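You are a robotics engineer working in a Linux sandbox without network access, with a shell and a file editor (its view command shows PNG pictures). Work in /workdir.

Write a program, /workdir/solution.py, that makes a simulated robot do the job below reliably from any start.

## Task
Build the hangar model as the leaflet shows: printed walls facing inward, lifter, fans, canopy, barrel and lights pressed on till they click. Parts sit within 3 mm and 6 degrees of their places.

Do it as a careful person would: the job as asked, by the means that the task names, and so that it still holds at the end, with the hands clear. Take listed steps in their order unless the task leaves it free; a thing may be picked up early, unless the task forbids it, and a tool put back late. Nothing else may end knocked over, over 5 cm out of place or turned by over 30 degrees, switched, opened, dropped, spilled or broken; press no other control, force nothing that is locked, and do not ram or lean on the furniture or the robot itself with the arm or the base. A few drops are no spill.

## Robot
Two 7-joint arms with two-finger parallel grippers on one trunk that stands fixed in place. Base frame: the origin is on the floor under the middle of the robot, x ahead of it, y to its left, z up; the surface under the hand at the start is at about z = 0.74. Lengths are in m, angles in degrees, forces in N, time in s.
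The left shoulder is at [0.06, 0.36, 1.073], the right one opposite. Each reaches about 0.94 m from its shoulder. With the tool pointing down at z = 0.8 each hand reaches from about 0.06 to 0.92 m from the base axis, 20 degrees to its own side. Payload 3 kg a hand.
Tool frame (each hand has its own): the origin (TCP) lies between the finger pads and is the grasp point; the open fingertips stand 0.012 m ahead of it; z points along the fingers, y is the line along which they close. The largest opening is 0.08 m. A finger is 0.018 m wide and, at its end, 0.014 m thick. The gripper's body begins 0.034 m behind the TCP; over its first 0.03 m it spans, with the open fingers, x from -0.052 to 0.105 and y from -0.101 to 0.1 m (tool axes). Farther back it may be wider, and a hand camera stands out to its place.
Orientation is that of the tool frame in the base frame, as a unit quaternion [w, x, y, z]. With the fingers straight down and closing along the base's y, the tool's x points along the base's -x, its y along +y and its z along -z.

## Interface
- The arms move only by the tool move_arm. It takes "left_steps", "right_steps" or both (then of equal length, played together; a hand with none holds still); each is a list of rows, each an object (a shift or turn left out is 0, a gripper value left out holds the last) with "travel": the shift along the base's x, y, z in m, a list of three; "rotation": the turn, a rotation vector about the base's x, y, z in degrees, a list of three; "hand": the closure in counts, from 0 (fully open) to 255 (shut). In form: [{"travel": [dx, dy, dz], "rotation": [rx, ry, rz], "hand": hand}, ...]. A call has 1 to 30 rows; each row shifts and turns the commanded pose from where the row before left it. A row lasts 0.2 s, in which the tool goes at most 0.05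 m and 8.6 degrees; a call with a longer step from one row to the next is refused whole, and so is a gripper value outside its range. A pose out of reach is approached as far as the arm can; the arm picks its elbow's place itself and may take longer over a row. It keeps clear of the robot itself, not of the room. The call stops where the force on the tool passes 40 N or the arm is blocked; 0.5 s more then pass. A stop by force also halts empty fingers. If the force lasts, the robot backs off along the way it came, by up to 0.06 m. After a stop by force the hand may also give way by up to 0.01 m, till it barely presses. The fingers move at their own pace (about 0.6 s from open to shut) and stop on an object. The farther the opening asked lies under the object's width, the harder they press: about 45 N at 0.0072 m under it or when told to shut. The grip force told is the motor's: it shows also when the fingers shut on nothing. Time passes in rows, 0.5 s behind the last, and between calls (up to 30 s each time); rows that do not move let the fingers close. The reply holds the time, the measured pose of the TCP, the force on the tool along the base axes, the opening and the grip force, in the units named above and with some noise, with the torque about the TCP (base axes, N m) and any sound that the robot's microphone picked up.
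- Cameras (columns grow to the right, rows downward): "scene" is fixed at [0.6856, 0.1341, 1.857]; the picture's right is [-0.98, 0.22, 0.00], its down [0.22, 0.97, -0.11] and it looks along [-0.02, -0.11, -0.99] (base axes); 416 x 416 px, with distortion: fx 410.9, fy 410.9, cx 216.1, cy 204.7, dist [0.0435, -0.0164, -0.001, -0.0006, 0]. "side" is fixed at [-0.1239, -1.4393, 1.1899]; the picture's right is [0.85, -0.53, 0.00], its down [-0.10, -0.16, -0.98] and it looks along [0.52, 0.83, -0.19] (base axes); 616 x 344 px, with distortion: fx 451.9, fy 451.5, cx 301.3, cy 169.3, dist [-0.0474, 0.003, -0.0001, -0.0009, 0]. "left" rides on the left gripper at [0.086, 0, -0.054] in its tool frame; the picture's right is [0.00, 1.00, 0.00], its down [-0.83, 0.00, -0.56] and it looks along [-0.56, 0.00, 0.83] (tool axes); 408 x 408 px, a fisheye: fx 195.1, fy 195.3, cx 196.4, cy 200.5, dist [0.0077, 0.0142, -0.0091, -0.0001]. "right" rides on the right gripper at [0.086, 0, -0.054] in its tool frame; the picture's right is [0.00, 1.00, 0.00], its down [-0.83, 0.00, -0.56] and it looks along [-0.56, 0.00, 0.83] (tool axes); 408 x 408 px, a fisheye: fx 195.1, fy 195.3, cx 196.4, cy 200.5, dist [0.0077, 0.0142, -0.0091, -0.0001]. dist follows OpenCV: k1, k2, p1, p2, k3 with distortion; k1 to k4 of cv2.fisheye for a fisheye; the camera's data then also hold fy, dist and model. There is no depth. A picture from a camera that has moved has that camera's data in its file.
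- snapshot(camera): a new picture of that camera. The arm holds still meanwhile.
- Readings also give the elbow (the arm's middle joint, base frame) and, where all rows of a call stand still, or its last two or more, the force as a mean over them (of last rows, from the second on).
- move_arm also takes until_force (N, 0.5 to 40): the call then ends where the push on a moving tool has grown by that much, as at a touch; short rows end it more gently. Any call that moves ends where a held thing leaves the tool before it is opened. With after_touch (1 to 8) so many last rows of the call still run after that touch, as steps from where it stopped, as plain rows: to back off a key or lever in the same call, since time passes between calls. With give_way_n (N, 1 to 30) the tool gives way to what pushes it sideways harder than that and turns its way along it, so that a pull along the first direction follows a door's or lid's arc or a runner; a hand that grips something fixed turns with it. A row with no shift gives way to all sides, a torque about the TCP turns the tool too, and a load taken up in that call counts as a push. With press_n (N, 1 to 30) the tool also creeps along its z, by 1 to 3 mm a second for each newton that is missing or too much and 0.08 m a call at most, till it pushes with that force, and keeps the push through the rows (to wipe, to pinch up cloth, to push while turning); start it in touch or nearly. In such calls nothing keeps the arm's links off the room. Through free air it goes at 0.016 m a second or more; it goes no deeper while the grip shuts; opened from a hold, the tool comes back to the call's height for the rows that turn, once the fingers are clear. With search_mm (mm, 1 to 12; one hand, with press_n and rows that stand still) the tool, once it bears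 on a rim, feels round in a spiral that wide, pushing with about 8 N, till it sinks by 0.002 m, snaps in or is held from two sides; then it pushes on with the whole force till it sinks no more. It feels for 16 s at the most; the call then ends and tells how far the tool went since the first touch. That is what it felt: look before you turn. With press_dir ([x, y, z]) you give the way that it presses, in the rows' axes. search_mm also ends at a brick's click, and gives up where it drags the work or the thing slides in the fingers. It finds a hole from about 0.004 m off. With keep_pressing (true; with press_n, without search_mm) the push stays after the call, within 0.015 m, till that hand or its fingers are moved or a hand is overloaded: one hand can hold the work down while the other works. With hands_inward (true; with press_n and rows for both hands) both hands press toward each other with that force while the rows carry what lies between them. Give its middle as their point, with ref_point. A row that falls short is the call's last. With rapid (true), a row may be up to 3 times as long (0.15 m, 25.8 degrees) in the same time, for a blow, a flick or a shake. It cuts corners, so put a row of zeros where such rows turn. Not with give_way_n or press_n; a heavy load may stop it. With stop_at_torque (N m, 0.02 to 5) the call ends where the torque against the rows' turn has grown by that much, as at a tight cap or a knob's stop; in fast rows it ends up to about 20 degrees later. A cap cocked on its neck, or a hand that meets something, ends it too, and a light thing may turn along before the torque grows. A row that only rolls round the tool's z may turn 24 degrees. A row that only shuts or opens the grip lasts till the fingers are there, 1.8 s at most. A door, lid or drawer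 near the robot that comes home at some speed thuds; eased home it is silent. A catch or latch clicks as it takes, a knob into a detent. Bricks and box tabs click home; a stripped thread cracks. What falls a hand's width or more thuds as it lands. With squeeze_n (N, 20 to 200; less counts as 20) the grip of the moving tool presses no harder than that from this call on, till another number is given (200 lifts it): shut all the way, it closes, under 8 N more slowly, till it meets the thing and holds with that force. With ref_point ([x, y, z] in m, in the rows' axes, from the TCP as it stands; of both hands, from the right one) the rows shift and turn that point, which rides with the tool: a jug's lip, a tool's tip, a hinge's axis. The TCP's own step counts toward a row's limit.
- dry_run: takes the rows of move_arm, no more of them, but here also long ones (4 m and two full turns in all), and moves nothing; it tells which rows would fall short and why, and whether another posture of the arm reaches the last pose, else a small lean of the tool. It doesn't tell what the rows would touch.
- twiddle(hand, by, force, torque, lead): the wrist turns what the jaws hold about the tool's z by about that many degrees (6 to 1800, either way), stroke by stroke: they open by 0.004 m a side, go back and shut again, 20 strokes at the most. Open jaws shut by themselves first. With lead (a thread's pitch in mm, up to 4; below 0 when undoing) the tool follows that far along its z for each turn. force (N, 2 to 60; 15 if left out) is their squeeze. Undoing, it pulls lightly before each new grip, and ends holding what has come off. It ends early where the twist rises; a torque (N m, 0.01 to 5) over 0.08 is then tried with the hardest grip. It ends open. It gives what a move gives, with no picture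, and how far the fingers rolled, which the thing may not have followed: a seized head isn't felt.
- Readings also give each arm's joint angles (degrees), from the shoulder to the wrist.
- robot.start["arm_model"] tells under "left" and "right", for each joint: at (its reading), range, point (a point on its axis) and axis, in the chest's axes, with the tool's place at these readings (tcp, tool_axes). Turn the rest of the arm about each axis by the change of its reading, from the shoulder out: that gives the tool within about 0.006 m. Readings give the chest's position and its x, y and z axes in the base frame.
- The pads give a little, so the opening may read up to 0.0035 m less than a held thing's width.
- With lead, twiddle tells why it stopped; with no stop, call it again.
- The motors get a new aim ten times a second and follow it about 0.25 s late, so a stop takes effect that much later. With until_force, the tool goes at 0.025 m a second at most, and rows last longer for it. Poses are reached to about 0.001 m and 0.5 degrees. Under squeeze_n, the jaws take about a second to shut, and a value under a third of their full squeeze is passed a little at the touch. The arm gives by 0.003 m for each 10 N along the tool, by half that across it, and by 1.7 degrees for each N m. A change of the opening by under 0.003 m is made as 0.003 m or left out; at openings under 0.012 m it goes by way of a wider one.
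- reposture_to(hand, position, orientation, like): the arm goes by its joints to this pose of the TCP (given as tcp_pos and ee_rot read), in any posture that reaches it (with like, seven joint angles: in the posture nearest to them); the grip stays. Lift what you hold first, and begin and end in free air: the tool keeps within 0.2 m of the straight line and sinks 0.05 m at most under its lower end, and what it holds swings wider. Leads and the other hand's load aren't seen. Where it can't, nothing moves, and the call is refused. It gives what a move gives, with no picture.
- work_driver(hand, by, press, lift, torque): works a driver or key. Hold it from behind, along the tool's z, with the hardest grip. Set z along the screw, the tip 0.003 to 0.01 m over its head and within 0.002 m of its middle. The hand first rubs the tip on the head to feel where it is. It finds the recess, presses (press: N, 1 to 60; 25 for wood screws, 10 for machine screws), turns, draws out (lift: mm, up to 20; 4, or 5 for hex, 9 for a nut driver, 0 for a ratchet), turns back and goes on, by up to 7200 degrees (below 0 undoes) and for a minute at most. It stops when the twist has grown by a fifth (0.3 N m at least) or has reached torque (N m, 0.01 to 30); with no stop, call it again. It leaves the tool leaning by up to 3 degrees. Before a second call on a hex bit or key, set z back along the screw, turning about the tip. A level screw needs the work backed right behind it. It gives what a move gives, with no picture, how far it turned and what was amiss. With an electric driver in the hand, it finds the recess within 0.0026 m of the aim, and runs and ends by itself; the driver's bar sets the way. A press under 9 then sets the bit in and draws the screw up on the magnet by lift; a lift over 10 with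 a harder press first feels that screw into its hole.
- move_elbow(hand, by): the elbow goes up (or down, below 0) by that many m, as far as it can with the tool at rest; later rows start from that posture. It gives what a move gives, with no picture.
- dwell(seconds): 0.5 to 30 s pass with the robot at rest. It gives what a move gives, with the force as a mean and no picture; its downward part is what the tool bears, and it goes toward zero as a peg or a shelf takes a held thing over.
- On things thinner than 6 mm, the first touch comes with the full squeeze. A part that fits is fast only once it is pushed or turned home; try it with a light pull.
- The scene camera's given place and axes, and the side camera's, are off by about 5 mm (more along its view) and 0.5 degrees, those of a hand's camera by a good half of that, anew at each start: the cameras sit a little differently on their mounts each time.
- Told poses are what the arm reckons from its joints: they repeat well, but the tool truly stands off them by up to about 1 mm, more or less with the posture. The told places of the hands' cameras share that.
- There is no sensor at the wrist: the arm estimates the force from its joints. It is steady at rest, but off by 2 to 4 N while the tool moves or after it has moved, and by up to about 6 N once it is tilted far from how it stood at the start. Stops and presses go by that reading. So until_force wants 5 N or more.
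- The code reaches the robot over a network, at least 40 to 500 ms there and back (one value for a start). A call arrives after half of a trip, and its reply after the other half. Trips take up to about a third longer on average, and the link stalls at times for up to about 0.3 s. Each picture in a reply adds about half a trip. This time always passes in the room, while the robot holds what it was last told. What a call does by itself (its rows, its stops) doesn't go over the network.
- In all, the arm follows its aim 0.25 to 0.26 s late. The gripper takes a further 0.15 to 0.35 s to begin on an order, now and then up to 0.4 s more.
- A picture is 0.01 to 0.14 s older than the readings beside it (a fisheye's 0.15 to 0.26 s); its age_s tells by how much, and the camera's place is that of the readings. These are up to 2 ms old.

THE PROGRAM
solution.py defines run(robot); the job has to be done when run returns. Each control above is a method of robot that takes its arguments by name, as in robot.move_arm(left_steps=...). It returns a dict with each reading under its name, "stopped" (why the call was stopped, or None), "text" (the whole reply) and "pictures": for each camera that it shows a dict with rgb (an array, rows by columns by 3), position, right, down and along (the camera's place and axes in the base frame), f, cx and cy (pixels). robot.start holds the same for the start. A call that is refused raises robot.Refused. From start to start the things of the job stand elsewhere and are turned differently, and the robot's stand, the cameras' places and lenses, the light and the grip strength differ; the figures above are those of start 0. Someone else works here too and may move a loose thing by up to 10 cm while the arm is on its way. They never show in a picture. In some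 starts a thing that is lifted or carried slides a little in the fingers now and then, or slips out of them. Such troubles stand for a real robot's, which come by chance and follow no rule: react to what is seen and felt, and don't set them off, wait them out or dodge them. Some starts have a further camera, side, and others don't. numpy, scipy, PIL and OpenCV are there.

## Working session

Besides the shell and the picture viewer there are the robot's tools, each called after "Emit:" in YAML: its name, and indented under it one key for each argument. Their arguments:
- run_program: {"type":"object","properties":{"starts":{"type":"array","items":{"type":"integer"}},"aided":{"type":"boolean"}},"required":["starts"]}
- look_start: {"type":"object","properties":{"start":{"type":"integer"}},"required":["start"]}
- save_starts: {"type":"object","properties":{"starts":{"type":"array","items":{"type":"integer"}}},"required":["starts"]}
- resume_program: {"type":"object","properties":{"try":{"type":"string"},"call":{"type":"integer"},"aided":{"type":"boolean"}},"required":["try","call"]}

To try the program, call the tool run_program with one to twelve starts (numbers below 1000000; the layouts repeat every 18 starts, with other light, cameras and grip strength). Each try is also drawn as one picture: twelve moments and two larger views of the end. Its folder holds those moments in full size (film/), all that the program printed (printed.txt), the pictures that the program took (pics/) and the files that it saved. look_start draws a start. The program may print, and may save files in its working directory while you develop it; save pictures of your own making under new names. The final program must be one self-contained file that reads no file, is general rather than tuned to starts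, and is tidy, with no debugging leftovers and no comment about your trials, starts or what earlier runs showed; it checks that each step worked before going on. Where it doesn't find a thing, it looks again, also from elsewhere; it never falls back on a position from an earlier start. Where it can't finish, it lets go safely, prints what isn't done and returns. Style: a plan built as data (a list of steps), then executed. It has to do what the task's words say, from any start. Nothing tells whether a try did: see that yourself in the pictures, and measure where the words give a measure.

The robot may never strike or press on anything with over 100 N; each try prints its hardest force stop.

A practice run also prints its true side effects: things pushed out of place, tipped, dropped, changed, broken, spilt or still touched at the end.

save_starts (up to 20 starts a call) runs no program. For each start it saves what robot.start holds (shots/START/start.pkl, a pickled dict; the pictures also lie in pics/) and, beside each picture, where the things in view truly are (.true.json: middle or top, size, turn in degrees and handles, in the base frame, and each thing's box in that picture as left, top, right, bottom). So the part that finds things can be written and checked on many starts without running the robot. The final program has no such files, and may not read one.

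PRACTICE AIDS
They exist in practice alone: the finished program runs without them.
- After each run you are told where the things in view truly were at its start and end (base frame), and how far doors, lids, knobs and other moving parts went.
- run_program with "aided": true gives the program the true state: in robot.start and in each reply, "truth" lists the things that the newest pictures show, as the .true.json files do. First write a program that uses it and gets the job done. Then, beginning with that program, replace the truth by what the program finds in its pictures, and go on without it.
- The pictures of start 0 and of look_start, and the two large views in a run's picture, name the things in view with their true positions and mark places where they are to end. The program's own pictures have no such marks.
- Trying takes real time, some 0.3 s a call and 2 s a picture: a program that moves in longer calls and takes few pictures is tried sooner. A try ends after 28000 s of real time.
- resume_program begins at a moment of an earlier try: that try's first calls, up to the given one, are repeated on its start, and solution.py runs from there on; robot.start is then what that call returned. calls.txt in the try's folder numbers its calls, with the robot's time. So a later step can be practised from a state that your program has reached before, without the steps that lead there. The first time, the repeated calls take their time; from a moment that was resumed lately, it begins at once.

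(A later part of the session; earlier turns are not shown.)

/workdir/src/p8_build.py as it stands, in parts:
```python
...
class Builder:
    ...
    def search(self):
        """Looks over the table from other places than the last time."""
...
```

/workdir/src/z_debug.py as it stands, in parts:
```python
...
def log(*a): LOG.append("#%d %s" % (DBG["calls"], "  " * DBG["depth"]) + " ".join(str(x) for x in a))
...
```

```bash
cd /workdir; cat src/p5_arm.py src/p6_plan.py
```

```text
# ---------------------------------------------------------------- the arms

DOWN = turn(Y, 180)
ROW_TRAVEL, ROW_SINK, ROW_TURN, MAX_ROWS = 0.035, 0.015, 8.0, 30
FULL_OPENING = 0.08
TOOL_LENGTH, WRIST_OFFSET, WRIST_REACH, LINK_RADIUS, HANDS_APART = 0.207, 0.088, 0.71, 0.11, 0.23
TOUCH_FORCE = 8


class Trouble(Exception):
    """Something went otherwise than planned; the step is tried again from what is seen."""


def tool_pose(position, yaw=0.0, pitch=0.0):
    """Fingers down; the camera looks toward the yaw, and the pitch swings the fingers that way."""
    return pose(position) @ turn(Z, yaw) @ turn(Y, -pitch) @ DOWN


class Chain:
    """An arm's joints, to foresee the postures that a path leads through. No joint may go left of the fence."""

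    def __init__(self, model, chest):
        self.first, self.limits, self.fence = np.array(model["at"]), np.transpose(model["range"]), np.inf
        self.axes, self.points = model["axis"] @ chest[:3, :3].T, apply(chest, model["point"])
        self.tool = chest @ pose(model["tcp"], np.transpose(model["tool_axes"]))

    def placed(self, angles):
        """The tool's pose, and each joint's axis and place."""
        T, axes, points = np.eye(4), [], []
        for axis, point, angle in zip(self.axes, self.points, np.radians(angles - self.first)):
            axes.append(T[:3, :3] @ axis)
            points.append(T[:3, :3] @ point + T[:3, 3])
            T = swung(T, axes[-1] * angle, points[-1])
        return T @ self.tool, np.array(axes), np.array(points)

    def follow(self, angles, poses, margin=1):
        """The angles after a path on which the joints move least. None if one nears a limit or the elbow swings out."""
        for goal in poses + 3 * poses[-1:]:
            tool, axes, points = self.placed(angles)
            slack = np.minimum(angles - self.limits[0], self.limits[1] - angles).min()
            if slack < 3 * margin or points[:, 1].max() > self.fence - 0.005 * margin or abs(axes[3, 2]) > 0.65:
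                return None
            rates = np.hstack([np.cross(axes, tool[:3, 3] - points), axes])
            miss = np.r_[(goal - tool)[:3, 3], rotation_vector(goal[:3, :3] @ tool[:3, :3].T)]
            angles = angles + np.degrees(rates @ np.linalg.solve(rates.T @ rates + 1e-6 * np.eye(6), miss))
        return angles if np.abs(miss).max() < MM else None


class Arm:
    """One arm. It keeps track of the pose it was last told (aim) and of what it holds."""

    def __init__(self, robot, hand):
        self.robot, self.hand, self.side = robot, hand, SIDE[hand]
        self.reply = robot.start
        self.aim = self.tool
        chest = pose(robot.start["chest position"], np.transpose(robot.start["chest axes"]))
        self.chain = Chain(robot.start["arm_model"][hand], chest)
        self.shoulder = self.chain.points[0]
        self.home = tool_pose(self.shoulder + (0.46, 0, 0.06))
        self.home_angles = self.chain.follow(self.chain.first, self.between(self.aim, self.home))
        self.mount = inverse(self.tool) @ told_camera_pose(robot.snapshot(camera=hand)["pictures"][hand])
        self.grey = 100.0
        self.load = self.grasp = self.first_grasp = self.source = None
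        self.clicks = 0

    def reading(self, name):
        return np.array(self.reply[f"{self.hand}_{name}"])

    @property
    def tool(self):
        return pose(self.reading("tcp_pos"), Rotation.from_quat(np.roll(self.reading("ee_rot"), -1)).as_matrix())

    @property
    def opening(self):
        return float(self.reading("opening"))

    def wrist(self, tools):
        """The way from the shoulder to the wrist joint."""
        z = tools[..., :3, 2]
        flange = tools[..., :3, 3] - TOOL_LENGTH * z - self.shoulder
        return flange - WRIST_OFFSET * unit(flange - z * (flange * z).sum(-1, keepdims=True))

    def joint_points(self, tool):
        return self.shoulder + self.wrist(tool) + JOINT_POINTS

    def posture(self, tools):
        """The wrist's distance from the shoulder, the tool's lean, and its yaw with the arm's own heading."""
        x, z, wrist = tools[..., :3, 0], tools[..., :3, 2], self.wrist(tools)
        ahead = heading(wrist.T)
        yaw = heading(((z - Z) * -x[..., 2:] / (1 - z[..., 2:] + 1e-9) - x).T)
        middle = ahead - 45 * self.side
        lean = np.degrees(np.arccos(np.clip(-z[..., 2], -1, 1)))
        return np.linalg.norm(wrist, axis=-1), lean, middle + wrapped(yaw - middle), ahead

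    def strain(self, tools):
        """A cost for standing at each tool pose; infinite out of reach and near the other arm's home."""
        stretch, lean, yaw, ahead = self.posture(tools)
        twist = np.abs(yaw - ahead + 45 * self.side)
        cost = 0.5 + np.abs(stretch - 0.5) + np.maximum(np.abs(stretch - 0.51) - 0.15, 0) / 0.04
        cost += lean / 40 + np.abs(yaw - ahead) / 400
        ends = tools[:, :2, 3], tools[:, :2, 3] - TOOL_LENGTH * tools[:, :2, 2]
        apart = np.linalg.norm(ends - self.home[:2, 3] * (1, -1), axis=-1).min(0) > HANDS_APART
        return np.where((stretch < WRIST_REACH) & (stretch > 0.24) & (twist < 152 - lean / 2) & (lean < 56) & apart,
                        cost, np.inf)

    def between(self, A, B, travel=ROW_TRAVEL, swing=ROW_TURN):
        """Poses from A to B that turn the way the wrist can go."""
        a, b = (np.r_[T[:3, 3], swing_onto(-Z, T[:3, 2]), self.posture(T)[2]] for T in (A, B))
        angle = np.degrees(np.linalg.norm(b[3:6] - a[3:6])) + abs(b[6] - a[6])
        n = int(np.ceil(max(np.linalg.norm(b[:3] - a[:3]) / travel, angle / swing, 1)))
        return [pose(c[:3], cv2.Rodrigues(c[3:6])[0]) @ turn(Z, c[6]) @ DOWN for c in np.linspace(a, b, n + 1)[1:]]

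    def at_ease(self, tool):
        """Whether the arm gets from its home down to this pose with room to spare."""
        wrist = self.wrist(tool)
        if tool[2, 2] < -0.99 and wrist[0] > 0.4:
            return (self.shoulder + wrist)[1] < self.chain.fence - 0.015
        above = raised(tool, TABLE_Z + 0.13)
        poses = self.between(self.home, above, 0.08, 20) + [above] + self.between(above, tool, 0.08)
        return self.chain.follow(self.home_angles, poses, 3) is not None

    def path(self, waypoints, travel=ROW_TRAVEL):
        poses = [self.aim]
        for T in waypoints:
            steepness = max(unit((poses[-1] - T)[:3, 3])[2], 0.01)
            poses += self.between(poses[-1], T, min(travel, ROW_SINK / steepness)) + [T]
        return poses[1:] + poses[-1:]

    def can_follow(self, waypoints):
        return self.chain.follow(self.reading("joint angles"), self.path(waypoints)) is not None

    def rows(self, poses):
        return {f"{self.hand}_steps": [{"travel": (B[:3, 3] - A[:3, 3]).tolist(),
                                        "rotation": np.degrees(rotation_vector(B[:3, :3] @ A[:3, :3].T)).tolist()}
                                       for A, B in zip([self.aim] + poses, poses)]}

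    def can_reach(self, *waypoints):
        poses = [self.aim]
        for T in waypoints:
            poses += self.between(poses[-1], T, 0.3, 45)
        try:
            return "fall short" not in self.robot.dry_run(**self.rows(poses[1:]))["text"]
        except self.robot.Refused:
            return False

    def command(self, control="move_arm", **arguments):
        try:
            self.reply = getattr(self.robot, control)(**arguments)
        except self.robot.Refused as refusal:
            raise Trouble(f"the {self.hand} arm refuses: {refusal}") from refusal
        self.clicks += any(word in str(self.reply.get("heard")) for word in ("snap", "click"))
        return self.reply["stopped"]

    def send(self, poses, **options):
        """Plays the poses. Tells why the arm stopped on the way, if it did."""
        for k in range(0, len(poses), MAX_ROWS):
            part, start = poses[k:k + MAX_ROWS], self.aim
            stopped, self.aim = self.command(**self.rows(part), **options), part[-1]
            distance, angle = gap(self.aim, self.tool)
            if stopped and "row's line" in stopped:
                way = unit(part[-1][:3, 3] - start[:3, 3])
                self.aim = shifted(start, way * (way @ (self.tool - start)[:3, 3]))
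            elif stopped or distance > 0.015 or angle > 5:
                stopped, self.aim = stopped or "it fell short", self.tool
            if gap(self.aim, self.tool)[0] > 4 * MM:
                self.aim = pose(self.tool[:3, 3], self.aim[:3, :3])
            if stopped:
                return stopped
        return None

    def move(self, *waypoints, travel=ROW_TRAVEL, **options):
        stopped = self.send(self.path(waypoints, travel), **options)
        if stopped:
            raise Trouble(f"the {self.hand} arm: {stopped}")

    def straighten(self):
        """At home, undoes the drift that the posture and the aim have gathered."""
        stopped = self.command("reposture_to", hand=self.hand, position=self.home[:3, 3].tolist(),
                               orientation=[0, 0, 1, 0], like=self.home_angles.tolist())
        self.aim = self.tool if stopped else self.home

    def ease(self, *waypoints):
        """A slow move close to things, which ends at a touch."""
        self.move(*waypoints, travel=3 * MM, until_force=TOUCH_FORCE + 3)

    def feel(self, shift, force=TOUCH_FORCE, travel=1.5 * MM):
        """Goes straight on till the tool meets that force. Tells whether it did."""
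        stopped = self.send(self.between(self.aim, shifted(self.aim, shift), travel), until_force=force)
        if stopped and "force" not in stopped:
            raise Trouble(f"the {self.hand} arm: {stopped}")
        return bool(stopped)

    def settle(self, goal, point=(0, 0, 0), within=0.3 * MM):
        """Comes down onto the goal again and again, making up for what the point (tool axes) missed the last time."""
        for gain in (1, 0.9, 0.6, 0.6, 0.5, 0.5, 0.5):
            roll = np.degrees(twist_between(self.tool, goal)[5])
            miss = apply(goal, point) - apply(self.tool @ turn(Z, roll), point)
            if np.linalg.norm(miss[:2]) < within and abs(roll) < within / MM and miss[2] > -MM:
                return
            aim = shifted(self.aim @ turn(Z, gain * roll), gain * miss)
            self.ease(shifted(aim, Z * 7 * MM), aim)
            within *= 1.08

    def press(self, force):
        """Pushes down, giving way sideways, and eases off again."""
        for push in (force, 3):
            self.send([self.aim] * 6, press_n=push, press_dir=[0, 0, -1], give_way_n=2)
        self.aim = self.tool

    def grip(self, opening):
        counts = int(np.clip(255 * (1 - opening / FULL_OPENING), 0, 255))
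        if self.command(**{f"{self.hand}_steps": [{"hand": counts}, {}, {}, {}]}):
            self.aim = self.tool

    def look(self):
        picture = self.robot.snapshot(camera=self.hand)["pictures"][self.hand]
        return View(picture, self.tool, self.mount, self.opening, self.grey)


# ---------------------------------------------------------------- room for the hand

TABLE_HALF_WIDTH, TABLE_BEHIND, TABLE_IN_FRONT = 0.62, 0.37, 0.38


class Relief:
    """The height of everything on the table. Beyond the table's sides and back, nothing may go."""
    CELL = 1.5 * MM

    def __init__(self, middle, things):
        self.origin, self.front = middle[:2] - (0.55, TABLE_HALF_WIDTH), middle[0] - TABLE_IN_FRONT
        self.grid = ground_grid((self.origin[0], middle[0] + TABLE_BEHIND),
                                (self.origin[1], middle[1] + TABLE_HALF_WIDTH), 0, self.CELL)
        heights = np.full(self.grid.shape[:2], TABLE_Z, np.float32)
        heights[-1] = heights[:, 0] = heights[:, -1] = 2
        for thing in things:
            for solid in thing.kind.shape.solids:
                i, j = self.cells(apply(thing.pose, solid.corners))
                patch = np.s_[max(i.min() - 1, 0):i.max() + 2, max(j.min() - 1, 0):j.max() + 2]
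                normals = solid.normals @ thing.pose[:3, :3].T
                rise = np.where(np.abs(normals[:, 2]) < 1e-6, 1e-6, normals[:, 2])
                offsets = solid.offsets + self.CELL / 2 * np.linalg.norm(normals[:, :2], axis=1)
                cuts = (offsets - (self.grid[patch] - thing.pose[:3, 3]) @ normals.T) / rise
                top, bottom = cuts[..., rise > 0].min(-1), cuts[..., rise < 0].max(-1)
                heights[patch] = np.maximum(heights[patch], np.where(top > bottom, top, 0))
        self.maps = {0: heights}

    def cells(self, points):
        index = np.int32((points[..., :2] - self.origin) / self.CELL + 0.5)
        return tuple(np.clip(index[..., k], 0, self.grid.shape[k] - 1) for k in (0, 1))

    def clearance(self, points, margin):
        """How high the lowest of the points stands over all that is within the margin (mm) of it sideways."""
        if margin not in self.maps:
            size = 2 * round(margin * MM / self.CELL) + 1
            self.maps[margin] = cv2.dilate(self.maps[0], cv2.getStructuringElement(cv2.MORPH_ELLIPSE, (size, size)))
        return (points[..., 2] - self.maps[margin][self.cells(points)]).min(-1)

    def crowding(self, tool, hold):
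        """A cost for how little room the hand has here, and how far the fingers may open."""
        body = apply(tool, BODY_POINTS)
        if self.clearance(body, 3) < 3 * MM or self.clearance(body, 21) < -0.2:
            return np.inf, None
        cost = 1.5 * (self.clearance(body, 7) < 5 * MM) + 0.4 * (self.clearance(body, 15) < 10 * MM)
        cost += 0.6 * (self.clearance(apply(tool, SIGHT_LINE), 1.5) < 0)
        options = [(np.inf, None)]
        for opening in hold.openings:
            fingers, extra = apply(tool, finger_points(hold.width, opening)), 0.5 * (opening < hold.width + 10 * MM)
            free = self.clearance(fingers, 1.5)
            if free > 0.8 * MM:
                extra += 0.3 * (free < 2 * MM) + (self.clearance(fingers, 4.5) < 0.8 * MM)
                options.append((cost + extra, opening))
        return min(options, key=lambda option: option[0])


# ---------------------------------------------------------------- choosing grasps

@dataclass(eq=False)
class Hold:
    """A way to hold a kind of part: the part's pose in the tool's axes."""
    grasp: np.ndarray
    width: float
    openings: list
    cost: float


@cache
def holds_for(kind):
    holds = []
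    for grip, sign, angle, back in itertools.product(kind.grips, (1, -1), range(0, 360, 10), (0, 2.5, 5, 7, 9)):
        y, z = sign * grip.axis, -X if grip.axis[2] else -Z
        tool = pose(np.array(grip.point) * MM, np.c_[np.cross(y, z), y, z]) @ turn(Y, angle)
        tool = tool @ pose(-Z * (PAD_CENTRE + back * MM))
        if (len(kind.ups) == 1 or grip.axis[2]) and abs(wrapped(angle)) > 30:
            continue
        openings = [opening for opening in np.minimum((grip.width + np.array([16, 8])) * MM, FULL_OPENING)
                    if kind.shape.distance(apply(tool, finger_points(opening))).min() > 2.5 * MM]
        points = apply(tool, np.vstack([BODY_POINTS, finger_points((grip.width + 4) * MM)]))
        points = points[np.linalg.norm(points - kind.shape.centre, axis=1) < kind.shape.radius + 5 * MM]
        if openings and (kind.shape.distance(points) > 1 * MM).all():
            holds.append(Hold(inverse(tool), grip.width * MM, openings, grip.cost + 0.006 * back ** 2))
    return holds


@dataclass
class Stance:
    """An arm at a part: the part's pose as the hold counts it, and how far the fingers open there."""
    cost: float
    arm: Arm = None
    hold: Hold = None
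    part: np.ndarray = None
    opening: float = None

    @property
    def tool(self):
        return self.part @ inverse(self.hold.grasp)


NO_STANCE = Stance(np.inf)


@dataclass
class Transfer:
    """One carry of a part. The cost counts the carries that have to follow it, too."""
    cost: float
    pick: Stance = None
    place: Stance = None
    final: bool = False


NO_TRANSFER = Transfer(np.inf)


def cheapest(options, otherwise):
    return min(options, key=lambda option: option.cost, default=otherwise)


class Planner:
    """Finds how to bring a part to its goal, setting it down on the way to take it anew where needed.

    Doubts are extra costs for stances that have failed, each as (arm, tool pose, cost)."""

    def __init__(self, arms, relief, floor, kind, goal, doubts):
        self.arms, self.relief, self.floor, self.kind, self.goal, self.doubts = arms, relief, floor, kind, goal, doubts
        self.holds = holds_for(kind)
        self.tools = np.array([inverse(hold.grasp) for hold in self.holds])
        self.finals, self.known = {}, {}

    def stance(self, arm, hold, parts):
        """The best of these equal poses of the part to hold it at."""
        tools, best = parts @ inverse(hold.grasp), NO_STANCE
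        strains = arm.strain(tools) + 3 * np.abs(tools[:, 2, 1])
        for k in np.argsort(strains):
            if strains[k] >= best.cost or abs(tools[k, 2, 1]) > 0.6:
                break
            if self.relief.clearance(arm.joint_points(tools[k]), 15) < 5 * MM:
                continue
            crowding, opening = self.relief.crowding(tools[k], hold)
            cost = strains[k] + crowding + sum(extra for other, T, extra in self.doubts
                                               if arm is other and np.less(gap(tools[k], T), (0.02, 15)).all())
            if cost < best.cost and arm.at_ease(tools[k]):
                best = Stance(cost, arm, hold, parts[k], opening)
        return best

    def candidates(self, T):
        """The equal poses of a part at rest, and the holds that come at it from above, the most upright first."""
        if self.kind.fold == ROUND and abs(T[2, 2]) < 0.99:
            T = T @ turn(Z, heading(T[2]))
        parts = T @ self.kind.symmetries
        rising = np.einsum("pi,hij->phj", parts[:, 2, :3], self.tools[:, :3, :3])
        downward = np.where(np.abs(rising[..., 1]) < (0.1 if self.kind.fold == ROUND else 0.6), -rising[..., 2], 0)
        downward = downward.max(0)
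        return parts, [self.holds[k] for k in np.argsort(-downward, kind="stable") if downward[k] > 0.55]

    def direct(self, T):
        parts, holds = self.candidates(T)
        best = NO_TRANSFER
        for hold, arm in itertools.product(holds, self.arms):
            lean = np.degrees(np.arccos(np.clip(-hold.grasp[2, 2], -1, 1)))
            if lean > 31 or hold.cost + lean / 15 + 1 > best.cost:
                continue
            if (arm, hold) not in self.finals:
                goals = self.goal @ self.kind.symmetries[:self.kind.fold]
                self.finals[arm, hold] = self.stance(arm, hold, goals)
            place = self.finals[arm, hold]
            cost = hold.cost + lean / 15 + place.cost
            if cost + 0.4 < best.cost:
                pick = self.stance(arm, hold, parts)
                best = cheapest([best, Transfer(cost + pick.cost, pick, place, True)], None)
        return best

    def ways_down(self, hold):
        """For each side that the part can be set down on from this hold: a cost, its pose at release and at rest."""
        shape, ways = self.kind.shape, {}
        hand = apply(inverse(hold.grasp), np.vstack([HAND.corners, WRIST.corners]))
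        fingers = apply(inverse(hold.grasp), finger_points(hold.width))
        closing, outward = hold.grasp[1, :3], -hold.grasp[2, :3]
        for name, up in enumerate((Z, X, -X, Y, -Y)[:1 if len(self.kind.ups) == 1 else 5]):
            if abs(up @ closing) > 0.1 or up @ outward < 0.3:
                continue
            rest = swung(pose(-shape.centre), swing_onto(up, Z), np.zeros(3))
            for tilt in (0, 10) if self.kind is PILLAR else (0, 10, 20):
                T = swung(rest, np.radians(tilt) * unit(swing_onto(rest[:3, :3] @ outward, Z)), np.zeros(3))
                lows = [apply(T, points)[:, 2].min() for points in (shape.corners, fingers, hand)]
                drop = max(0.5 * MM, lows[0] - lows[1] + 1.2 * MM, lows[0] - lows[2] + 5.2 * MM)
                lean = np.degrees(np.arccos(min(1, T[2, :3] @ outward)))
                cost = tilt / 15 + drop / (4 * MM) + lean / 40
                if drop < 4 * MM and lean < 52 and cost < ways.get(name, [np.inf])[0]:
                    ways[name] = cost, shifted(T, Z * (drop - lows[0])), rest
        return ways

    def spots(self, near):
        """Free places to set the part down on, with room round them."""
        places, spots = self.relief.grid[150:-130:14, 100:-100:14].reshape(-1, 3).copy(), []
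        places[:, 2] = self.floor.height(places)
        disc = np.vstack([circle(r, 0) for r in np.arange(2, min(self.kind.shape.radius / MM + 12, 80), 8)]) * MM
        places = places[self.vacant(places[:, None] + disc)]
        costs = np.linalg.norm(places - near, axis=1) + np.linalg.norm(places - self.goal[:3, 3], axis=1)
        for radius in (50, 80, 110):
            costs += np.minimum(-self.relief.clearance(places[:, None] + circle(radius, 0) * MM, 15), 0.03) * 5
        for k in np.argsort(costs):
            if len(spots) < 8 and all(np.linalg.norm(places[k] - spot) > 0.1 for spot in spots):
                spots.append(places[k])
        return spots

    def vacant(self, points):
        """Whether a patch of bare table or bare mat lies under the points."""
        floor = self.floor.height(points)
        flat = np.concatenate([points[..., :2], floor[..., None]], -1)
        return ((np.ptp(floor, axis=-1) == 0) & (floor.max(-1) < PLATE_Z - 5 * MM)
                & (self.relief.clearance(flat, 7) > -MM) & (points[..., 0].min(-1) > self.relief.front))

    def by_stages(self, T, stages, spots, onward):
        """The best first carry of a way that sets the part down so many times, then goes on as onward says."""
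        if not stages:
            return onward(T)
        (parts, holds), options, best = self.candidates(T), {}, NO_TRANSFER
        for hold, arm in itertools.product(holds, self.arms):
            if hold not in self.known:
                self.known[hold] = self.ways_down(hold)
            for name, (cost, release, rest) in self.known[hold].items():
                if hold.cost + cost + 0.4 < options.get((arm, name), [np.inf])[0]:
                    pick = self.stance(arm, hold, parts)
                    if hold.cost + cost + pick.cost < options.get((arm, name), [np.inf])[0]:
                        options[arm, name] = hold.cost + cost + pick.cost, name, pick, release, rest
        for cost, name, pick, release, rest in options.values():
            for (k, spot), yaw in itertools.product(enumerate(spots), range(0, 360, 45)):
                frame = pose(spot) @ turn(Z, yaw)
                if cost + 0.1 * k + 1.4 > best.cost or not self.vacant(apply(frame @ rest, self.kind.shape.skin)):
                    continue
                place = self.stance(pick.arm, pick.hold, (frame @ release)[None])
                if cost + place.cost + 0.1 * k + 1 < best.cost:
                    key = stages, name, k, yaw % (360 // self.kind.fold) if name == 0 else yaw
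                        lying = self.floor.lowered(self.kind.shape.corners, frame @ rest)
                        self.known[key] = self.by_stages(lying, stages - 1, spots, onward).cost
                    best = cheapest([best, Transfer(cost + place.cost + 0.1 * k + self.known[key], pick, place)], None)
        return best

    def next_transfer(self, T):
        best = self.direct(T)
        if best.cost > EASY_COST and self.kind not in WALLS:
            spots = self.spots(T[:3, 3])
            best = cheapest([best, self.by_stages(T, 1, spots, self.direct)], None)
            if best.cost == np.inf:
                best = self.by_stages(T, 2, spots[:4], self.direct)
        return best

    def aside(self, T):
        """A carry that only takes the part out of the way."""
        spots = [spot for spot in self.spots(T[:3, 3]) if np.linalg.norm(spot - T[:3, 3]) > 0.15]
        return self.by_stages(T, 1, spots, lambda _: Transfer(1))

    def push(self, point):
        """A stance with the shut fingertips on the point."""
        hold = Hold(inverse(tool_pose(Z * FINGERTIP)), 0, [0], 0)
        turns = np.array([pose(point) @ turn(Z, yaw) for yaw in range(0, 360, 10)])
        return cheapest([self.stance(arm, hold, turns) for arm in self.arms], None)

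    def drag(self, T):
        """For a part with no room to be gripped: a stroke of the shut fingertips on its top, toward the open."""
        shape, best = self.kind.shape, NO_TRANSFER
        skin, hand = apply(T, shape.skin), np.vstack([BODY_POINTS, finger_points(0)])
        top = skin[skin[:, 2] > skin[:, 2].max() - MM]
        long = np.linalg.svd(top - top.mean(0), full_matrices=False)[2][0]
        points = [top.mean(0) + long * np.ptp(top @ long) * k for k in (0, -0.35, 0.35)]
        around = np.vstack([circle(r, 0) for r in (30, 50, 70, 90)]) * MM + top.mean(0)
        for way in (turn(Z, angle)[:3, 0] * DRAG_LENGTH for angle in range(0, 360, 30)):
            if min(self.relief.clearance(skin + way * k, 0) for k in (0.2, 0.4, 0.6, 0.8, 1.1)) < -2 * MM:
                continue
            hemmed = 10 * np.mean(self.relief.clearance((around + way)[:, None], 7) < 0)
            hemmed += min(self.direct(shifted(T, way)).cost, 10)
            for (k, point), yaw, pitch, arm in itertools.product(enumerate(points), range(0, 360, 15), (0, 15, -15),
                                                                 self.arms):
                tool = tool_pose(point, yaw, pitch) @ pose(-Z * FINGERTIP - X * np.sign(pitch) * 9 * MM)
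                tools = np.array([shifted(tool, way * share) for share in np.linspace(0, 1, 5)])
                cost = hemmed + 0.3 * (k > 0) + arm.strain(tools).max()
                if cost < best.cost and self.relief.clearance(apply(tools, hand), 3).min() > 4 * MM:
                    hold = Hold(inverse(tool) @ T, 0, [0], 0)
                    best = Transfer(cost, Stance(0, arm, hold, T, 0), Stance(0, arm, hold, shifted(T, way), 0))
        return best


EASY_COST = 4.5
DRAG_LENGTH = 0.06
```

```bash
cd /workdir; cat lg.sh; ./lg.sh 022_start56 286 345 170
```

```text
#!/bin/sh
# lg.sh run from to : compact log
d=$(ls -d /workdir/runs/$1* | head -1)
awk -v a=${2:-0} -v b=${3:-99999} '{n=substr($1,2)+0; if(substr($1,1,1)=="#") c=n; if(c>=a&&c<=b) print}' $d/log.txt | grep -v -e ' look v' -e 'fit fitted' -e 'fit sighting' -e ' shows ' | sed -E 's/stopped in row ([0-9]+) \((left|right) hand\): /STOP\1 /; s/the force on the tool changed.*/force/; s/ +/ /g; s/press_dir=\[0, 0, -1\]//; s/until_force/uf/; s/ move / /; s/it sank and bears.*/sank/' | cut -c1-${4:-170}
#286 . r 7 [-0.71 0.24 -5.49] uf=11 -> [639.3 -71.3 810.7] F [0.9, -1.3, 0.7] op25.3 
#287 . r 19 [ 0. 0. -18.39] uf=8 -> [639. -70.7 806.2] F [1.1, -2.2, 0.3] op25.3 STOP10 force
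#288 . r 6 [0. 0. 0.] press_n=14  give_way_n=2 -> [638.9 -70.8 805.9] F [0.3, -2.4, 13.3] op25.3 
#289 . r 6 [0. 0. 0.] press_n=3  give_way_n=2 -> [638.8 -70.8 806. ] F [2.6, -0.4, 2.7] op25.3 
#290 . r 6 [0. 0. 0.] press_n=21  give_way_n=2 -> [638.8 -70.8 805.8] F [-0.4, -3.1, 20.7] op25.3 
#291 . r 6 [0. 0. 0.] press_n=3  give_way_n=2 -> [638.9 -70.8 805.9] F [2.4, -2.2, 2.9] op25.3 
#292 . r 6 [0. 0. 0.] press_n=28  give_way_n=2 -> [638.8 -70.8 805.7] F [-1.1, -4.0, 27.8] op25.3 
#293 . r 6 [0. 0. 0.] press_n=3  give_way_n=2 -> [638.8 -70.9 805.8] F [2.4, -1.7, 3.6] op25.3 
#294 load v80 [0.02 0.04 0.06 | 0.00 -0.04 -0.00] True
#294 = True 1.0s
#294 let_go right 0.042
#295 . r 4 [0. 0. 0.] hand=121 -> [637.8 -71.2 803.9] F [2.1, -0.5, 1.8] op42.5 
#296 . r 7 [ 0. 0. 48.] -> [638.2 -71.3 851.6] F [1.1, -2.3, -1.6] op42.5 
#297 fit sight_base base (663.7 -39.8 766.1 y-90.0 t0.0) [0.03 -0.05 -0.11 | 0.02 -0.10 -0.00] 0.71
#298 . r 4 [0. 0. 0.] hand=255 -> [638.2 -71.3 851.5] F [1.1, -2.2, -1.5] op0.0 
#299 . r 10 [ 0.87 2.62 -17.16] -> [638.5 -69.1 834. ] F [1.8, -1.7, -0.5] op0.0 
#300 . r 4 [ 1.17 0.82 -4.36] uf=11 -> [639.7 -68.4 830.2] F [0.2, -2.2, 1.1] op0.0 
#301 . r 19 [ 0. 0. -27.] uf=8 -> [639.6 -67.9 817.4] F [0.5, -0.2, 0.0] op0.0 STOP14 force
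#302 . r 6 [0. 0. 0.] press_n=30  give_way_n=2 -> [639.6 -68.1 817. ] F [-1.7, -1.9, 29.5] op0.0 
#303 . r 6 [0. 0. 0.] press_n=3  give_way_n=2 -> [638.2 -68.4 817.1] F [3.6, -0.6, 3.6] op0.0 
#304 . r 7 [ 0. 0. 40.] -> [637.3 -68.9 855.8] F [0.5, -0.8, -2.2] op0.0 
#305 fit sight_base base (663.3 -39.7 766.3 y-90.1 t0.0) [-0.11 -0.33 0.22 | -0.01 0.03 -0.03] 0.68
#306 . r 4 [0. 0. 0.] hand=255 -> [637.3 -68.9 855.7] F [0.6, -0.8, -2.1] op0.0 
#307 . r 8 [ 1.13 -8.77 -20.26] -> [638.3 -78.1 835.5] F [2.8, -1.7, 0.8] op0.0 
#308 . r 4 [ 1.03 0.93 -5.66] uf=11 -> [639.5 -76.7 829.7] F [3.1, -3.1, 0.2] op0.0 
#309 . r 19 [ 0. 0. -27.] uf=8 -> [640.1 -76.8 817.1] F [0.6, -0.1, 1.6] op0.0 STOP12 force
#310 . r 6 [0. 0. 0.] press_n=30  give_way_n=2 -> [639.9 -77. 816.6] F [-0.3, -1.1, 26.9] op0.0 
#311 . r 6 [0. 0. 0.] press_n=3  give_way_n=2 -> [638.5 -78. 816.7] F [1.4, -1.5, 2.4] op0.0 
#312 . r 7 [ 0. 0. 40.] -> [637.7 -78.1 854.9] F [0.9, -2.0, -1.6] op0.0 
#313 fit sight_base base (663.5 -39.7 766.3 y-90.0 t0.0) [0.02 0.18 -0.01 | 0.00 -0.03 0.07] 0.68
#314 . r 4 [0. 0. 0.] hand=255 -> [637.7 -78.1 854.8] F [0.9, -2.1, -1.5] op0.0 
#315 . r 8 [ 1.05 9.8 -19.85] -> [638.6 -68.3 835.1] F [0.3, -1.3, 1.3] op0.0 
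#316 . r 4 [ 0.95 0.1 -5.25] uf=11 -> [639.4 -68.3 830.2] F [0.8, 0.3, 1.0] op0.0 
#317 . r 19 [ 0. 0. -27.] uf=8 -> [639.8 -68.4 816.8] F [1.3, -2.6, 1.7] op0.0 STOP13 force
#318 . r 6 [0. 0. 0.] press_n=30  give_way_n=2 -> [639.7 -68.5 816.4] F [-0.9, -4.6, 29.2] op0.0 
#319 . r 6 [0. 0. 0.] press_n=3  give_way_n=2 -> [638.9 -68.9 817. ] F [3.4, -2.1, 3.1] op0.0 
#320 . r 7 [ 0. 0. 40.] -> [637.6 -69.4 854.7] F [0.6, -0.7, -0.5] op0.0 
#321 fit sight_base base (663.4 -39.9 766.2 y-90.1 t0.0) [0.20 -0.07 -0.16 | 0.00 -0.01 -0.17] 0.67
#322 . r 4 [0. 0. 0.] hand=255 -> [637.6 -69.3 854.6] F [0.6, -0.8, -0.5] op0.0 
#323 . r 8 [ 0.47 -8.43 -20.31] -> [638.2 -78.2 834.4] F [1.6, -0.7, 0.8] op0.0 
#324 . r 4 [ 1.17 0.87 -4.71] uf=11 -> [639.3 -77.5 829.7] F [2.0, -1.3, 1.3] op0.0 
#325 . r 19 [ 0. 0. -27.] uf=8 -> [640.3 -77.2 816.6] F [0.1, -2.0, 0.5] op0.0 STOP14 force
#326 . r 6 [0. 0. 0.] press_n=30  give_way_n=2 -> [640.4 -77.5 816.1] F [-1.2, -4.1, 28.7] op0.0 
#327 . r 6 [0. 0. 0.] press_n=3  give_way_n=2 -> [638.6 -78.4 816.7] F [2.2, 1.3, 3.5] op0.0 
#328 . r 7 [ 0. 0. 40.] -> [638. -78.5 855.5] F [0.4, -1.1, -1.9] op0.0 
#329 fit sight_base base (663.6 -39.6 766.2 y-90.1 t0.1) [-0.27 0.11 0.07 | 0.02 0.09 0.06] 0.67
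#329 = False 0.1s
#330 . r 4 [0. 0. 0.] hand=0 -> [638. -78.4 855.4] F [0.3, -1.0, -1.7] op79.9 
#331 . r 11 [ 69.6 -50.58 -6.04] -> [ 708. -129.4 849.2] F [-0.6, -2.7, 2.6] op79.9 
#333 . r 11 [-70.35 142.56 30.71] -> [637.4 13.3 880.1] F [1.3, -2.5, -0.4] op79.9 
#335 . r 11 [ 79.32 -49.28 -30.71] -> [717. -36.2 849.6] F [1.4, -1.8, 0.9] op79.9 
#336 = True 0.2s
#336 STEP 5 base(0, 0, 0) clock 782
#336 free_hands
#337 . r 20 [-196.93 -324.38 282.34] -> [ 519.2 -360.7 1131.9] F [-0.2, -0.9, -1.2] op79.9 
#338 . r repo 0 0.0 hand=right position=[0.520244, -0.36007599999999995, 1.133] orientation=[0, 0, 1, 0] like=[3.697486320983892, -17.519189266798985, -3.3635224454792487
#338 draw_nearer base(0, 0, 0)
#338 = True 0.0s
#338 STEP 6 pillar(-95, -35, 0) clock 789
#338 free_hands
#338 study pillar(528.8 -14.3 750.0 y-136.3 t0.0)
#339 . r 4 [0. 0. 0.] hand=0 -> [ 520.2 -360.4 1132.7] F [0.6, -2.8, -0.5] op79.9 
#340 . r 25 [ 86.77 299.59 -277.9 ] -> [607.2 -59.9 855.1] F [1.5, -3.3, -0.6] op79.9 
#342 . r 11 [-95.18 130.27 0. ] -> [512.8 70.4 855.4] F [1.9, -1.4, -0.1] op79.9 
#344 . r 9 [ 87.41 -35.78 0. ] -> [600. 34.5 855.4] F [0.9, -2.1, 0.0] op79.9 
#345 follow pillar(528.8 -14.3 750.0 y-136.3 t0.0) [v89 v90 v91]
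#345 = True 1.0s
#345 plan pillar(529.0 -13.8 750.2 y133.7 t0.0) (628.7 55.4 766.4 y-90.1 t0.1) next_transfer
```

```bash
cd /workdir; cat src/z_debug.py; cat t49.py
```

```text
# ================= development only
import pickle, time, traceback, sys, io
np.set_printoptions(precision=2, suppress=True, linewidth=200)
RESUME = None
LOG, VIEWS, DBG = [], [], dict(calls=0, truth=None, clock=0, depth=0)
KINDS = {k.name: k for k in [MAT, BASE, LEAFLET, HOLDER, *WALLS, *KIT]}
SHAPES = {**{k.name: k.shape for k in KINDS.values()}, "post": POST_SHAPE, "palm": PALM, "f1": FINGERS[1], "f2": FINGERS[-1]}
def log(*a): LOG.append("#%d %s" % (DBG["calls"], "  " * DBG["depth"]) + " ".join(str(x) for x in a))
def P(T): return "(%.1f %.1f %.1f y%.1f t%.1f)" % (*T[:3, 3] / MM, heading(T[:3, 0]), np.degrees(np.arccos(np.clip(abs(T[2, 2]), -1, 1))))
def TW(A, B): t = twist_between(A, B); return "[%.2f %.2f %.2f | %.2f %.2f %.2f]" % (*t[:3] / MM, *np.degrees(t[3:]))
def S(x):
    if isinstance(x, np.ndarray): return P(x) if x.shape == (4, 4) else str(x / MM)
    if isinstance(x, Arm): return x.hand
    if isinstance(x, Thing): return x.kind.name + P(x.pose)
    if isinstance(x, Step): return x.kind.name + str(x.at)
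    if isinstance(x, Kind): return x.name
    if isinstance(x, Stance): return "%s%s c%.1f op%.0f" % (x.arm.hand, P(x.tool), x.cost, x.opening / MM) if x.arm else "none"
    if isinstance(x, Transfer): return "T%.1f %s > %s %s" % (x.cost, S(x.pick), S(x.place), x.final) if x.pick else "NONE"
    if isinstance(x, View): return "v%d" % x.n
    if isinstance(x, (list, tuple)): return "[" + " ".join(S(y) for y in x[:6]) + "]"
    if callable(x): return x.__name__
    if isinstance(x, float): return "%.4g" % x
    return str(x)
class Pk(pickle.Pickler):
    def persistent_id(self, o):
        if isinstance(o, Kind): return ("kind", o.name)
        if isinstance(o, Shape): return ("shape", next(n for n, s in SHAPES.items() if s is o))
        if isinstance(o, Spy): return ("robot", 0)
        if isinstance(o, type) and o.__name__ in globals() and o.__module__ == __name__: return ("class", o.__name__)
def dump(o, path):
    with open(path, "wb") as f: Pk(f).dump(o)
def load(path, robot=None):
    class Un(pickle.Unpickler):
        def persistent_load(self, p): return {"kind": KINDS, "shape": SHAPES, "robot": {0: robot}, "class": globals()}[p[0]][p[1]]
    return Un(open(path, "rb")).load()
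def _vstate(v):
    d = {k: x for k, x in v.__dict__.items() if k not in ("rgb", "evidences")}; return d
def _vset(v, d):
    v.__dict__.update(d); v.evidences = {}
    v.rgb = cv2.GaussianBlur(np.float32(cv2.imdecode(d["png"], 1)), (0, 0), 0.7)
View.__getstate__, View.__setstate__ = _vstate, _vset
def _vcopy(v): w = View.__new__(View); w.__dict__.update(v.__dict__); return w
View.__copy__ = _vcopy
class Spy:
    def __init__(self, robot): self._r = robot; self.start = robot.start; self.Refused = robot.Refused
    def __getattr__(self, name):
        def call(**kw):
            r = getattr(self._r, name)(**kw); DBG["calls"] += 1
            if name == "snapshot": DBG["truth"] = r.get("truth"); DBG["pic"] = r["pictures"][kw["camera"]]
            elif name == "dry_run":
                if "fall short" in r["text"]: log("dry", r["text"][:200])
            else:
                h = kw.get("hand") or ("left" if "left_steps" in kw else "right"); rows = kw.get(h + "_steps", []); DBG["clock"] = r["clock"]
                d = np.sum([x.get("travel", [0, 0, 0]) for x in rows], 0) / MM
                log(".", h[0], name[:4], len(rows), d, *[f"{k}={v}" for k, v in kw.items() if "steps" not in k], *["hand=%d" % x["hand"] for x in rows[:1] if "hand" in x], "->", np.array(r[h + "_tcp_pos"]) / MM,
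                    "F", r[h + "_ft_force"], "op%.1f" % (r[h + "_opening"] / MM), "ELBOW%s" % r[h + "_elbow"] if abs(r[h + "_elbow"][1]) > 0.42 or r[h + "_elbow"][2] < 1.03 else "", r.get("heard") or "", (r["stopped"] or "")[:110])
            return r
        return call
def trace(cls, name):
    f = getattr(cls, name, None)
    if f is None: return
    def g(self, *a, **k):
        log(name, *map(S, a)); DBG["depth"] += 1; t0 = time.process_time()
        try: r = f(self, *a, **k)
        except Trouble as e:
            if not getattr(e, "told", 0):
                e.told = 1; log("TROUBLE", e); print("#%d trouble: %s" % (DBG["calls"], e)); dump(DBG["builder"], "trouble%d.pkl" % DBG["calls"])
            raise
        finally: DBG["depth"] -= 1
        if r is not None: log("=", S(r), "%.1fs" % (time.process_time() - t0))
        return r
    setattr(cls, name, g)
_look = Arm.look
def look(self, *a):
    v = _look(self, *a); v.n, v.call, v.truth, v.hand = len(VIEWS), DBG["calls"], DBG["truth"], self.hand
    v.png = cv2.imencode(".png", np.uint8(DBG["pic"]["rgb"]))[1]; v.tag = sys._getframe(1).f_code.co_name
    b = DBG["builder"].bench; v.things = [(t.kind, t.pose.copy(), t.built) for t in b.things(self.load)] if b else []
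    v.held = (self.load.kind, self.grasp.copy()) if self.load else None
    VIEWS.append(_vstate(v)); log("look v%d" % v.n); return v
Arm.look = look
_fit = fit_edges
def fit_edges(views, shape, T, *a, **k):
    R, share = _fit(views, shape, T, *a, **k); who = sys._getframe(1).f_code.co_name
    if DBG.get("builder") and who not in ("judged", "refits", "resting_pose", "fitted", "<listcomp>", "<genexpr>", "calibrate", "find_base"):
        log("fit", who, next((n for n, s in SHAPES.items() if s is shape), "?"), P(R), TW(T, R), "%.2f" % share)
    return R, share
for _n in "resting_pose twist_of press_home draw_nearer put_aside survey search study plan pick set_down fit let_go calibrate free_hands slide_in make_room drag look_at_base".split(): trace(Builder, _n)
for _n in "follow find_missing shows".split(): trace(Bench, _n)
_sl = Builder.sight_load
def sight_load(self, arm, view, *a):
    g = arm.grasp; r = _sl(self, arm, view, *a); log("load v%d" % view.n, TW(inverse(g), inverse(arm.grasp)), r); return r
Builder.sight_load = sight_load
_init = Builder.__init__
def init(self, robot):
    DBG["builder"] = self
    if RESUME:
        self.__dict__.update(load("/workdir/" + RESUME, robot).__dict__); self.survey = lambda: None
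        DBG["calls"] = int(RESUME.split("_")[-1][:-4])
        del PLAN[:int(RESUME.split("state")[1].split("_")[0])]
    else: _init(self, robot)
Builder.__init__ = init
_do, ALL = Builder.do, list(PLAN)
def do(self, step):
    self.__dict__.pop("survey", None)
    k = next(i for i, s in enumerate(ALL) if s is step); dump(self, "state%d_%d.pkl" % (k, DBG["calls"]))
    if k == 0: log("PARTS", *["\n      " + S(t) for t in self.bench.things()])
    log("STEP", k, S(step), "clock %.0f" % DBG["clock"]); return _do(self, step)
Builder.do = do
_run = run
def run(robot):
    t0 = time.time()
    try: _run(Spy(robot))
    except Exception: log(traceback.format_exc()); print(traceback.format_exc()[-250:])
    finally:
        open("log.txt", "w").write("\n".join(LOG)); dump(VIEWS, "views.pkl")
        if DBG.get("builder"): dump(DBG["builder"], "end.pkl")
        print("calls", DBG["calls"], "views", len(VIEWS), "clock", DBG["clock"], "real %.0f cpu %.0f" % (time.time() - t0, time.process_time()))
# depth short at first contact / after presses
import re,glob,sys,collections
R=collections.defaultdict(list)
for pat in sys.argv[1:]:
 for f in sorted(glob.glob('runs/'+pat+'/log.txt')):
  kind=None; st=None; z=None
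  for l in open(f):
    m=re.search(r' fit ([a-z ]+)\(',l)
    if m: kind=m[1]
    if 'set_down' in l: kind=None
    if 'slide_in' in l and kind: st=[]; seat=None; sp=[float(x) for x in re.search(r'\((\S+) (\S+)',l).groups()]
    m=re.search(r'move \d+ \[\s*(\S+)\s+(\S+)\s+(\S+?)\s*\](.*)-> \[\s*(\S+)\s+(\S+)\s+(\S+?)\s*\]',l)
    if m:
        if st is not None:
            if 'until_force=8' in m[4] and seat is None: seat=z+float(m[3])+8; st.append('%.1f'%(float(m[7])-seat)); dr=(float(m[5])-x,float(m[6])-y)
            elif seat and 'press_n=3 ' in m[4]: last='>%.1f'%(float(m[7])-seat); st[1:2]=[last] if len(st)>1 and st[1][0]=='>' else [last]+st[1:2]
            if 'snap' in l or 'click' in l: st.append('*'+(re.search(r'press_n=(\d+)',l) or [0,''])[1])
        x,y,z=map(float,m.groups()[4:])
    if st is not None and re.search(r'^#\d+ {3,5}= (True|False)',l):
        if st: R[kind].append(''.join(st)+('' if 'True' in l else 'MISS')+('' if '*' in ''.join(st) or 'True' in l and kind[-4:] in ('llar','wall','rail') else '(%s %.1f,%.1f)'%(f[5:8]+f[14:-8],*dr)))
        st=None
for k,v in R.items(): print(k,':',' '.join(v))
```

```bash
cd /workdir; cat > solution.py <<'EOF'
import numpy as np
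def run(robot):
    def mv(rows, **k):
        r = robot.move_arm(right_steps=rows, **k)
        print(len(rows), k, np.array(r["right_tcp_pos"])*1000, r["right_ft_force"], r.get("heard"), (r["stopped"] or "")[:60])
        return r
    z = lambda d, n: [{"travel": [0, 0, d/1000]}] * n
    mv(z(-1.5, 18), until_force=8)
    P = dict(press_n=30, press_dir=[0,0,-1], give_way_n=2)
    r = mv(z(0, 6), **P)
    for k in range(3):
        r = mv(z(0, 15), **P)
    for k in range(4):
        r = mv(z(-0.5, 2)+z(0,3))
    r = mv(z(5, 8))
EOF
```

```text
(no output)
```

Emit:
resume_program:
  try: "022_start56"
  call: 300

```text
start 56: the program ran to its end; ended at 740 s after 10 calls; force stops 0; side effects: none; picture: runs/023_start56/film.png
truly, at the start (base frame, m): grooved pillar middle [0.527, 0.341, 0.785], turned -109.0 degrees; grooved pillar middle [0.869, 0.227, 0.751], turned 104.0 degrees; grooved pillar middle [0.601, 0.276, 0.785], turned 35.0 degrees; grooved pillar middle [0.529, -0.014, 0.785], turned -136.0 degrees; door wall panel middle [0.646, 0.235, 0.79], turned -90.0 degrees; pipe wall panel middle [0.698, 0.235, 0.79], turned -90.0 degrees; window wall panel middle [0.75, 0.235, 0.79], turned -90.0 degrees; corner rail middle [0.736, -0.315, 0.755], turned -90.0 degrees; warning light middle [0.585, -0.281, 0.76], turned 62.0 degrees; warning light middle [0.515, -0.285, 0.76], turned -93.0 degrees; lifter hull middle [0.559, -0.22, 0.763], turned 89.0 degrees; cockpit canopy middle [0.552, -0.41, 0.757], turned 20.0 degrees; fuel barrel middle [0.562, -0.453, 0.756], turned -132.0 degrees; lift fan middle [0.644, -0.201, 0.756], turned -34.0 degrees; lift fan middle [0.641, -0.432, 0.756], turned 101.0 degrees; hangar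 base middle [0.663, -0.04, 0.802], turned -90.0 degrees
truly, at the end (base frame, m): grooved pillar middle [0.527, 0.341, 0.785], turned -109.0 degrees; grooved pillar middle [0.869, 0.227, 0.751], turned 104.0 degrees; grooved pillar middle [0.601, 0.276, 0.785], turned 35.0 degrees; grooved pillar middle [0.529, -0.014, 0.785], turned -136.0 degrees; door wall panel middle [0.646, 0.235, 0.79], turned -90.0 degrees; pipe wall panel middle [0.698, 0.235, 0.79], turned -90.0 degrees; window wall panel middle [0.75, 0.235, 0.79], turned -90.0 degrees; corner rail middle [0.736, -0.315, 0.755], turned -90.0 degrees; warning light middle [0.585, -0.281, 0.76], turned 62.0 degrees; warning light middle [0.515, -0.285, 0.76], turned -93.0 degrees; lifter hull middle [0.639, -0.067, 0.779], turned -90.0 degrees; cockpit canopy middle [0.639, -0.071, 0.798], turned -90.0 degrees; fuel barrel middle [0.683, 0.01, 0.781], turned 39.0 degrees; lift fan middle [0.598, -0.05, 0.777], turned -36.0 degrees; lift fan middle [0.68, -0.05, 0.778], turned -64.0 degrees; hangar base middle [0.663, -0.04, 0.802], turned -90.0 degrees
18 {'until_force': 8} [639.5 -68.2 817.2] [0.3, 0.0, 1.0] None stopped in row 13 (right hand): the force on the tool change
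6 {'press_n': 30, 'press_dir': [0, 0, -1], 'give_way_n': 2} [639.5 -68.3 816.8] [-1.9, -2.0, 28.8] None 
15 {'press_n': 30, 'press_dir': [0, 0, -1], 'give_way_n': 2} [639.4 -68.4 816.7] [-0.2, 0.0, 29.3] None 
15 {'press_n': 30, 'press_dir': [0, 0, -1], 'give_way_n': 2} [639.4 -68.7 816.7] [-1.1, -2.2, 31.7] None 
15 {'press_n': 30, 'press_dir': [0, 0, -1], 'give_way_n': 2} [639.4 -68.8 816.6] [-0.1, 0.1, 29.4] None 
5 {} [639.4 -68.8 816.6] [-0.9, -0.5, 31.1] None 
5 {} [639.5 -68.8 816.5] [-1.7, -0.8, 33.1] None 
5 {} [639.5 -68.8 816.5] [-2.4, -1.2, 35.3] None 
5 {} [639.6 -68.8 816.4] [-3.3, -3.5, 37.5] None 
8 {} [634.7 -70.7 835.1] [1.9, -1.0, -2.2] None
```

```bash
cd /workdir; cat > t50.py <<'EOF'
import re,glob,sys
for f in sorted(glob.glob('runs/01[2-9]*/log.txt')+glob.glob('runs/02*/log.txt')):
    on=False; out=[]
    for l in open(f):
        if ' STEP ' in l: on = 'STEP 4' in l
        if not on: continue
        m=re.search(r'slide_in (\w+) \((\S+) (\S+) (\S+) y(\S+)',l)
        if m: seat=[float(m[k]) for k in (2,3,4)]; out.append('\n   %s'%m[1][0])
        m=re.search(r'press_home canopy\(.*\) (\S+)',l)
        if m: out.append('| x=%s'%m[1])
        m=re.search(r'press_n=(\d+).*-> \[\s*(\S+)\s+(\S+)\s+(\S+?)\s*\]',l)
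        if m and m[1]!='3': out.append('%sN(u%.1f v%.1f z%.1f)%s'%(m[1],seat[1]-float(m[3]),float(m[2])-seat[0],float(m[4])-seat[2],'*' if 'snap' in l else ''))
        elif 'snap' in l: out.append('*')
    if out: print(f[5:-8],' '.join(out).replace('\n   ',''))
EOF
python3 t50.py; grep -n -A14 "^HULL\|^CANOPY" src/p2_models.py | head -50
```

```text
132:HULL = Kind("lifter", hull_shape(), [Grip((-9, 0, 12), 32), Grip((9, 0, 12), 32, cost=0.3)])
133-FAN = Kind("fan", fan_shape(), [Grip((0, 0, 7), 20.5), Grip((0, 0, 6.4), 12.8, Z, 0.5)], (Z, X, -Z), ROUND)
134:CANOPY = Kind("canopy", canopy_shape(), [Grip((0, 0, 7), 20), Grip((0, 0, 6), 26, X, 0.6)], (Z, X, Y, -X, -Y, -Z))
135-PILLAR = Kind("pillar", pillar_shape(),
136-              [Grip((0, 0, 57), 22), Grip((0, 0, 40), 22, cost=0.3), Grip((0, 0, 35), 70, Z, 0.5)], (Z, X), 4, True)
137-RAIL = Kind("rail", rail_shape(), [Grip((x, 47.5, 5), 22, cost=abs(x + 30) / 60) for x in (-30, -65, 30, 65)]
138-            + [Grip((-95, y, 5), 22, X, 1.3 - y / 100) for y in (10, -12, -42)])
139-LIGHT = Kind("light", light_shape(), [Grip((0, 0, 8), 16.2)], (Z, X), ROUND)
140-WINDOW_WALL = Kind("window wall", wall_shape("pale", [
141-    on_front(rectangle((x - 8.5, x + 8.5), (31, 52.7)), DARKER, "slate") for x in (-20, 0, 20)]), WALL_GRIPS)
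142-PIPE_WALL = Kind("pipe wall", wall_shape("leaf", [
143-    pipe(-24.5, 18, LIGHTER, "pale"), pipe(-15, 29, (1, 0, 0), "wood"), pipe(-5.3, 40, LIGHTER, "pale")]), WALL_GRIPS)
144-DOOR_WALL = Kind("door wall", wall_shape("orange", [
145-    on_front(rectangle((-23.5, 23.5), (0.2, 51)), GREYER, "pale")]), WALL_GRIPS)
146-WALLS = (WINDOW_WALL, PIPE_WALL, DOOR_WALL)
147-
148-Traceback (most recent call last):
  File "/workdir/t50.py", line 12, in <module>
    if m and m[1]!='3': out.append('%sN(u%.1f v%.1f z%.1f)%s'%(m[1],seat[1]-float(m[3]),float(m[2])-seat[0],float(m[4])-seat[2],'*' if 'snap' in l else ''))
                                                                    ^^^^
NameError: name 'seat' is not defined. Did you mean: 'set'?
```

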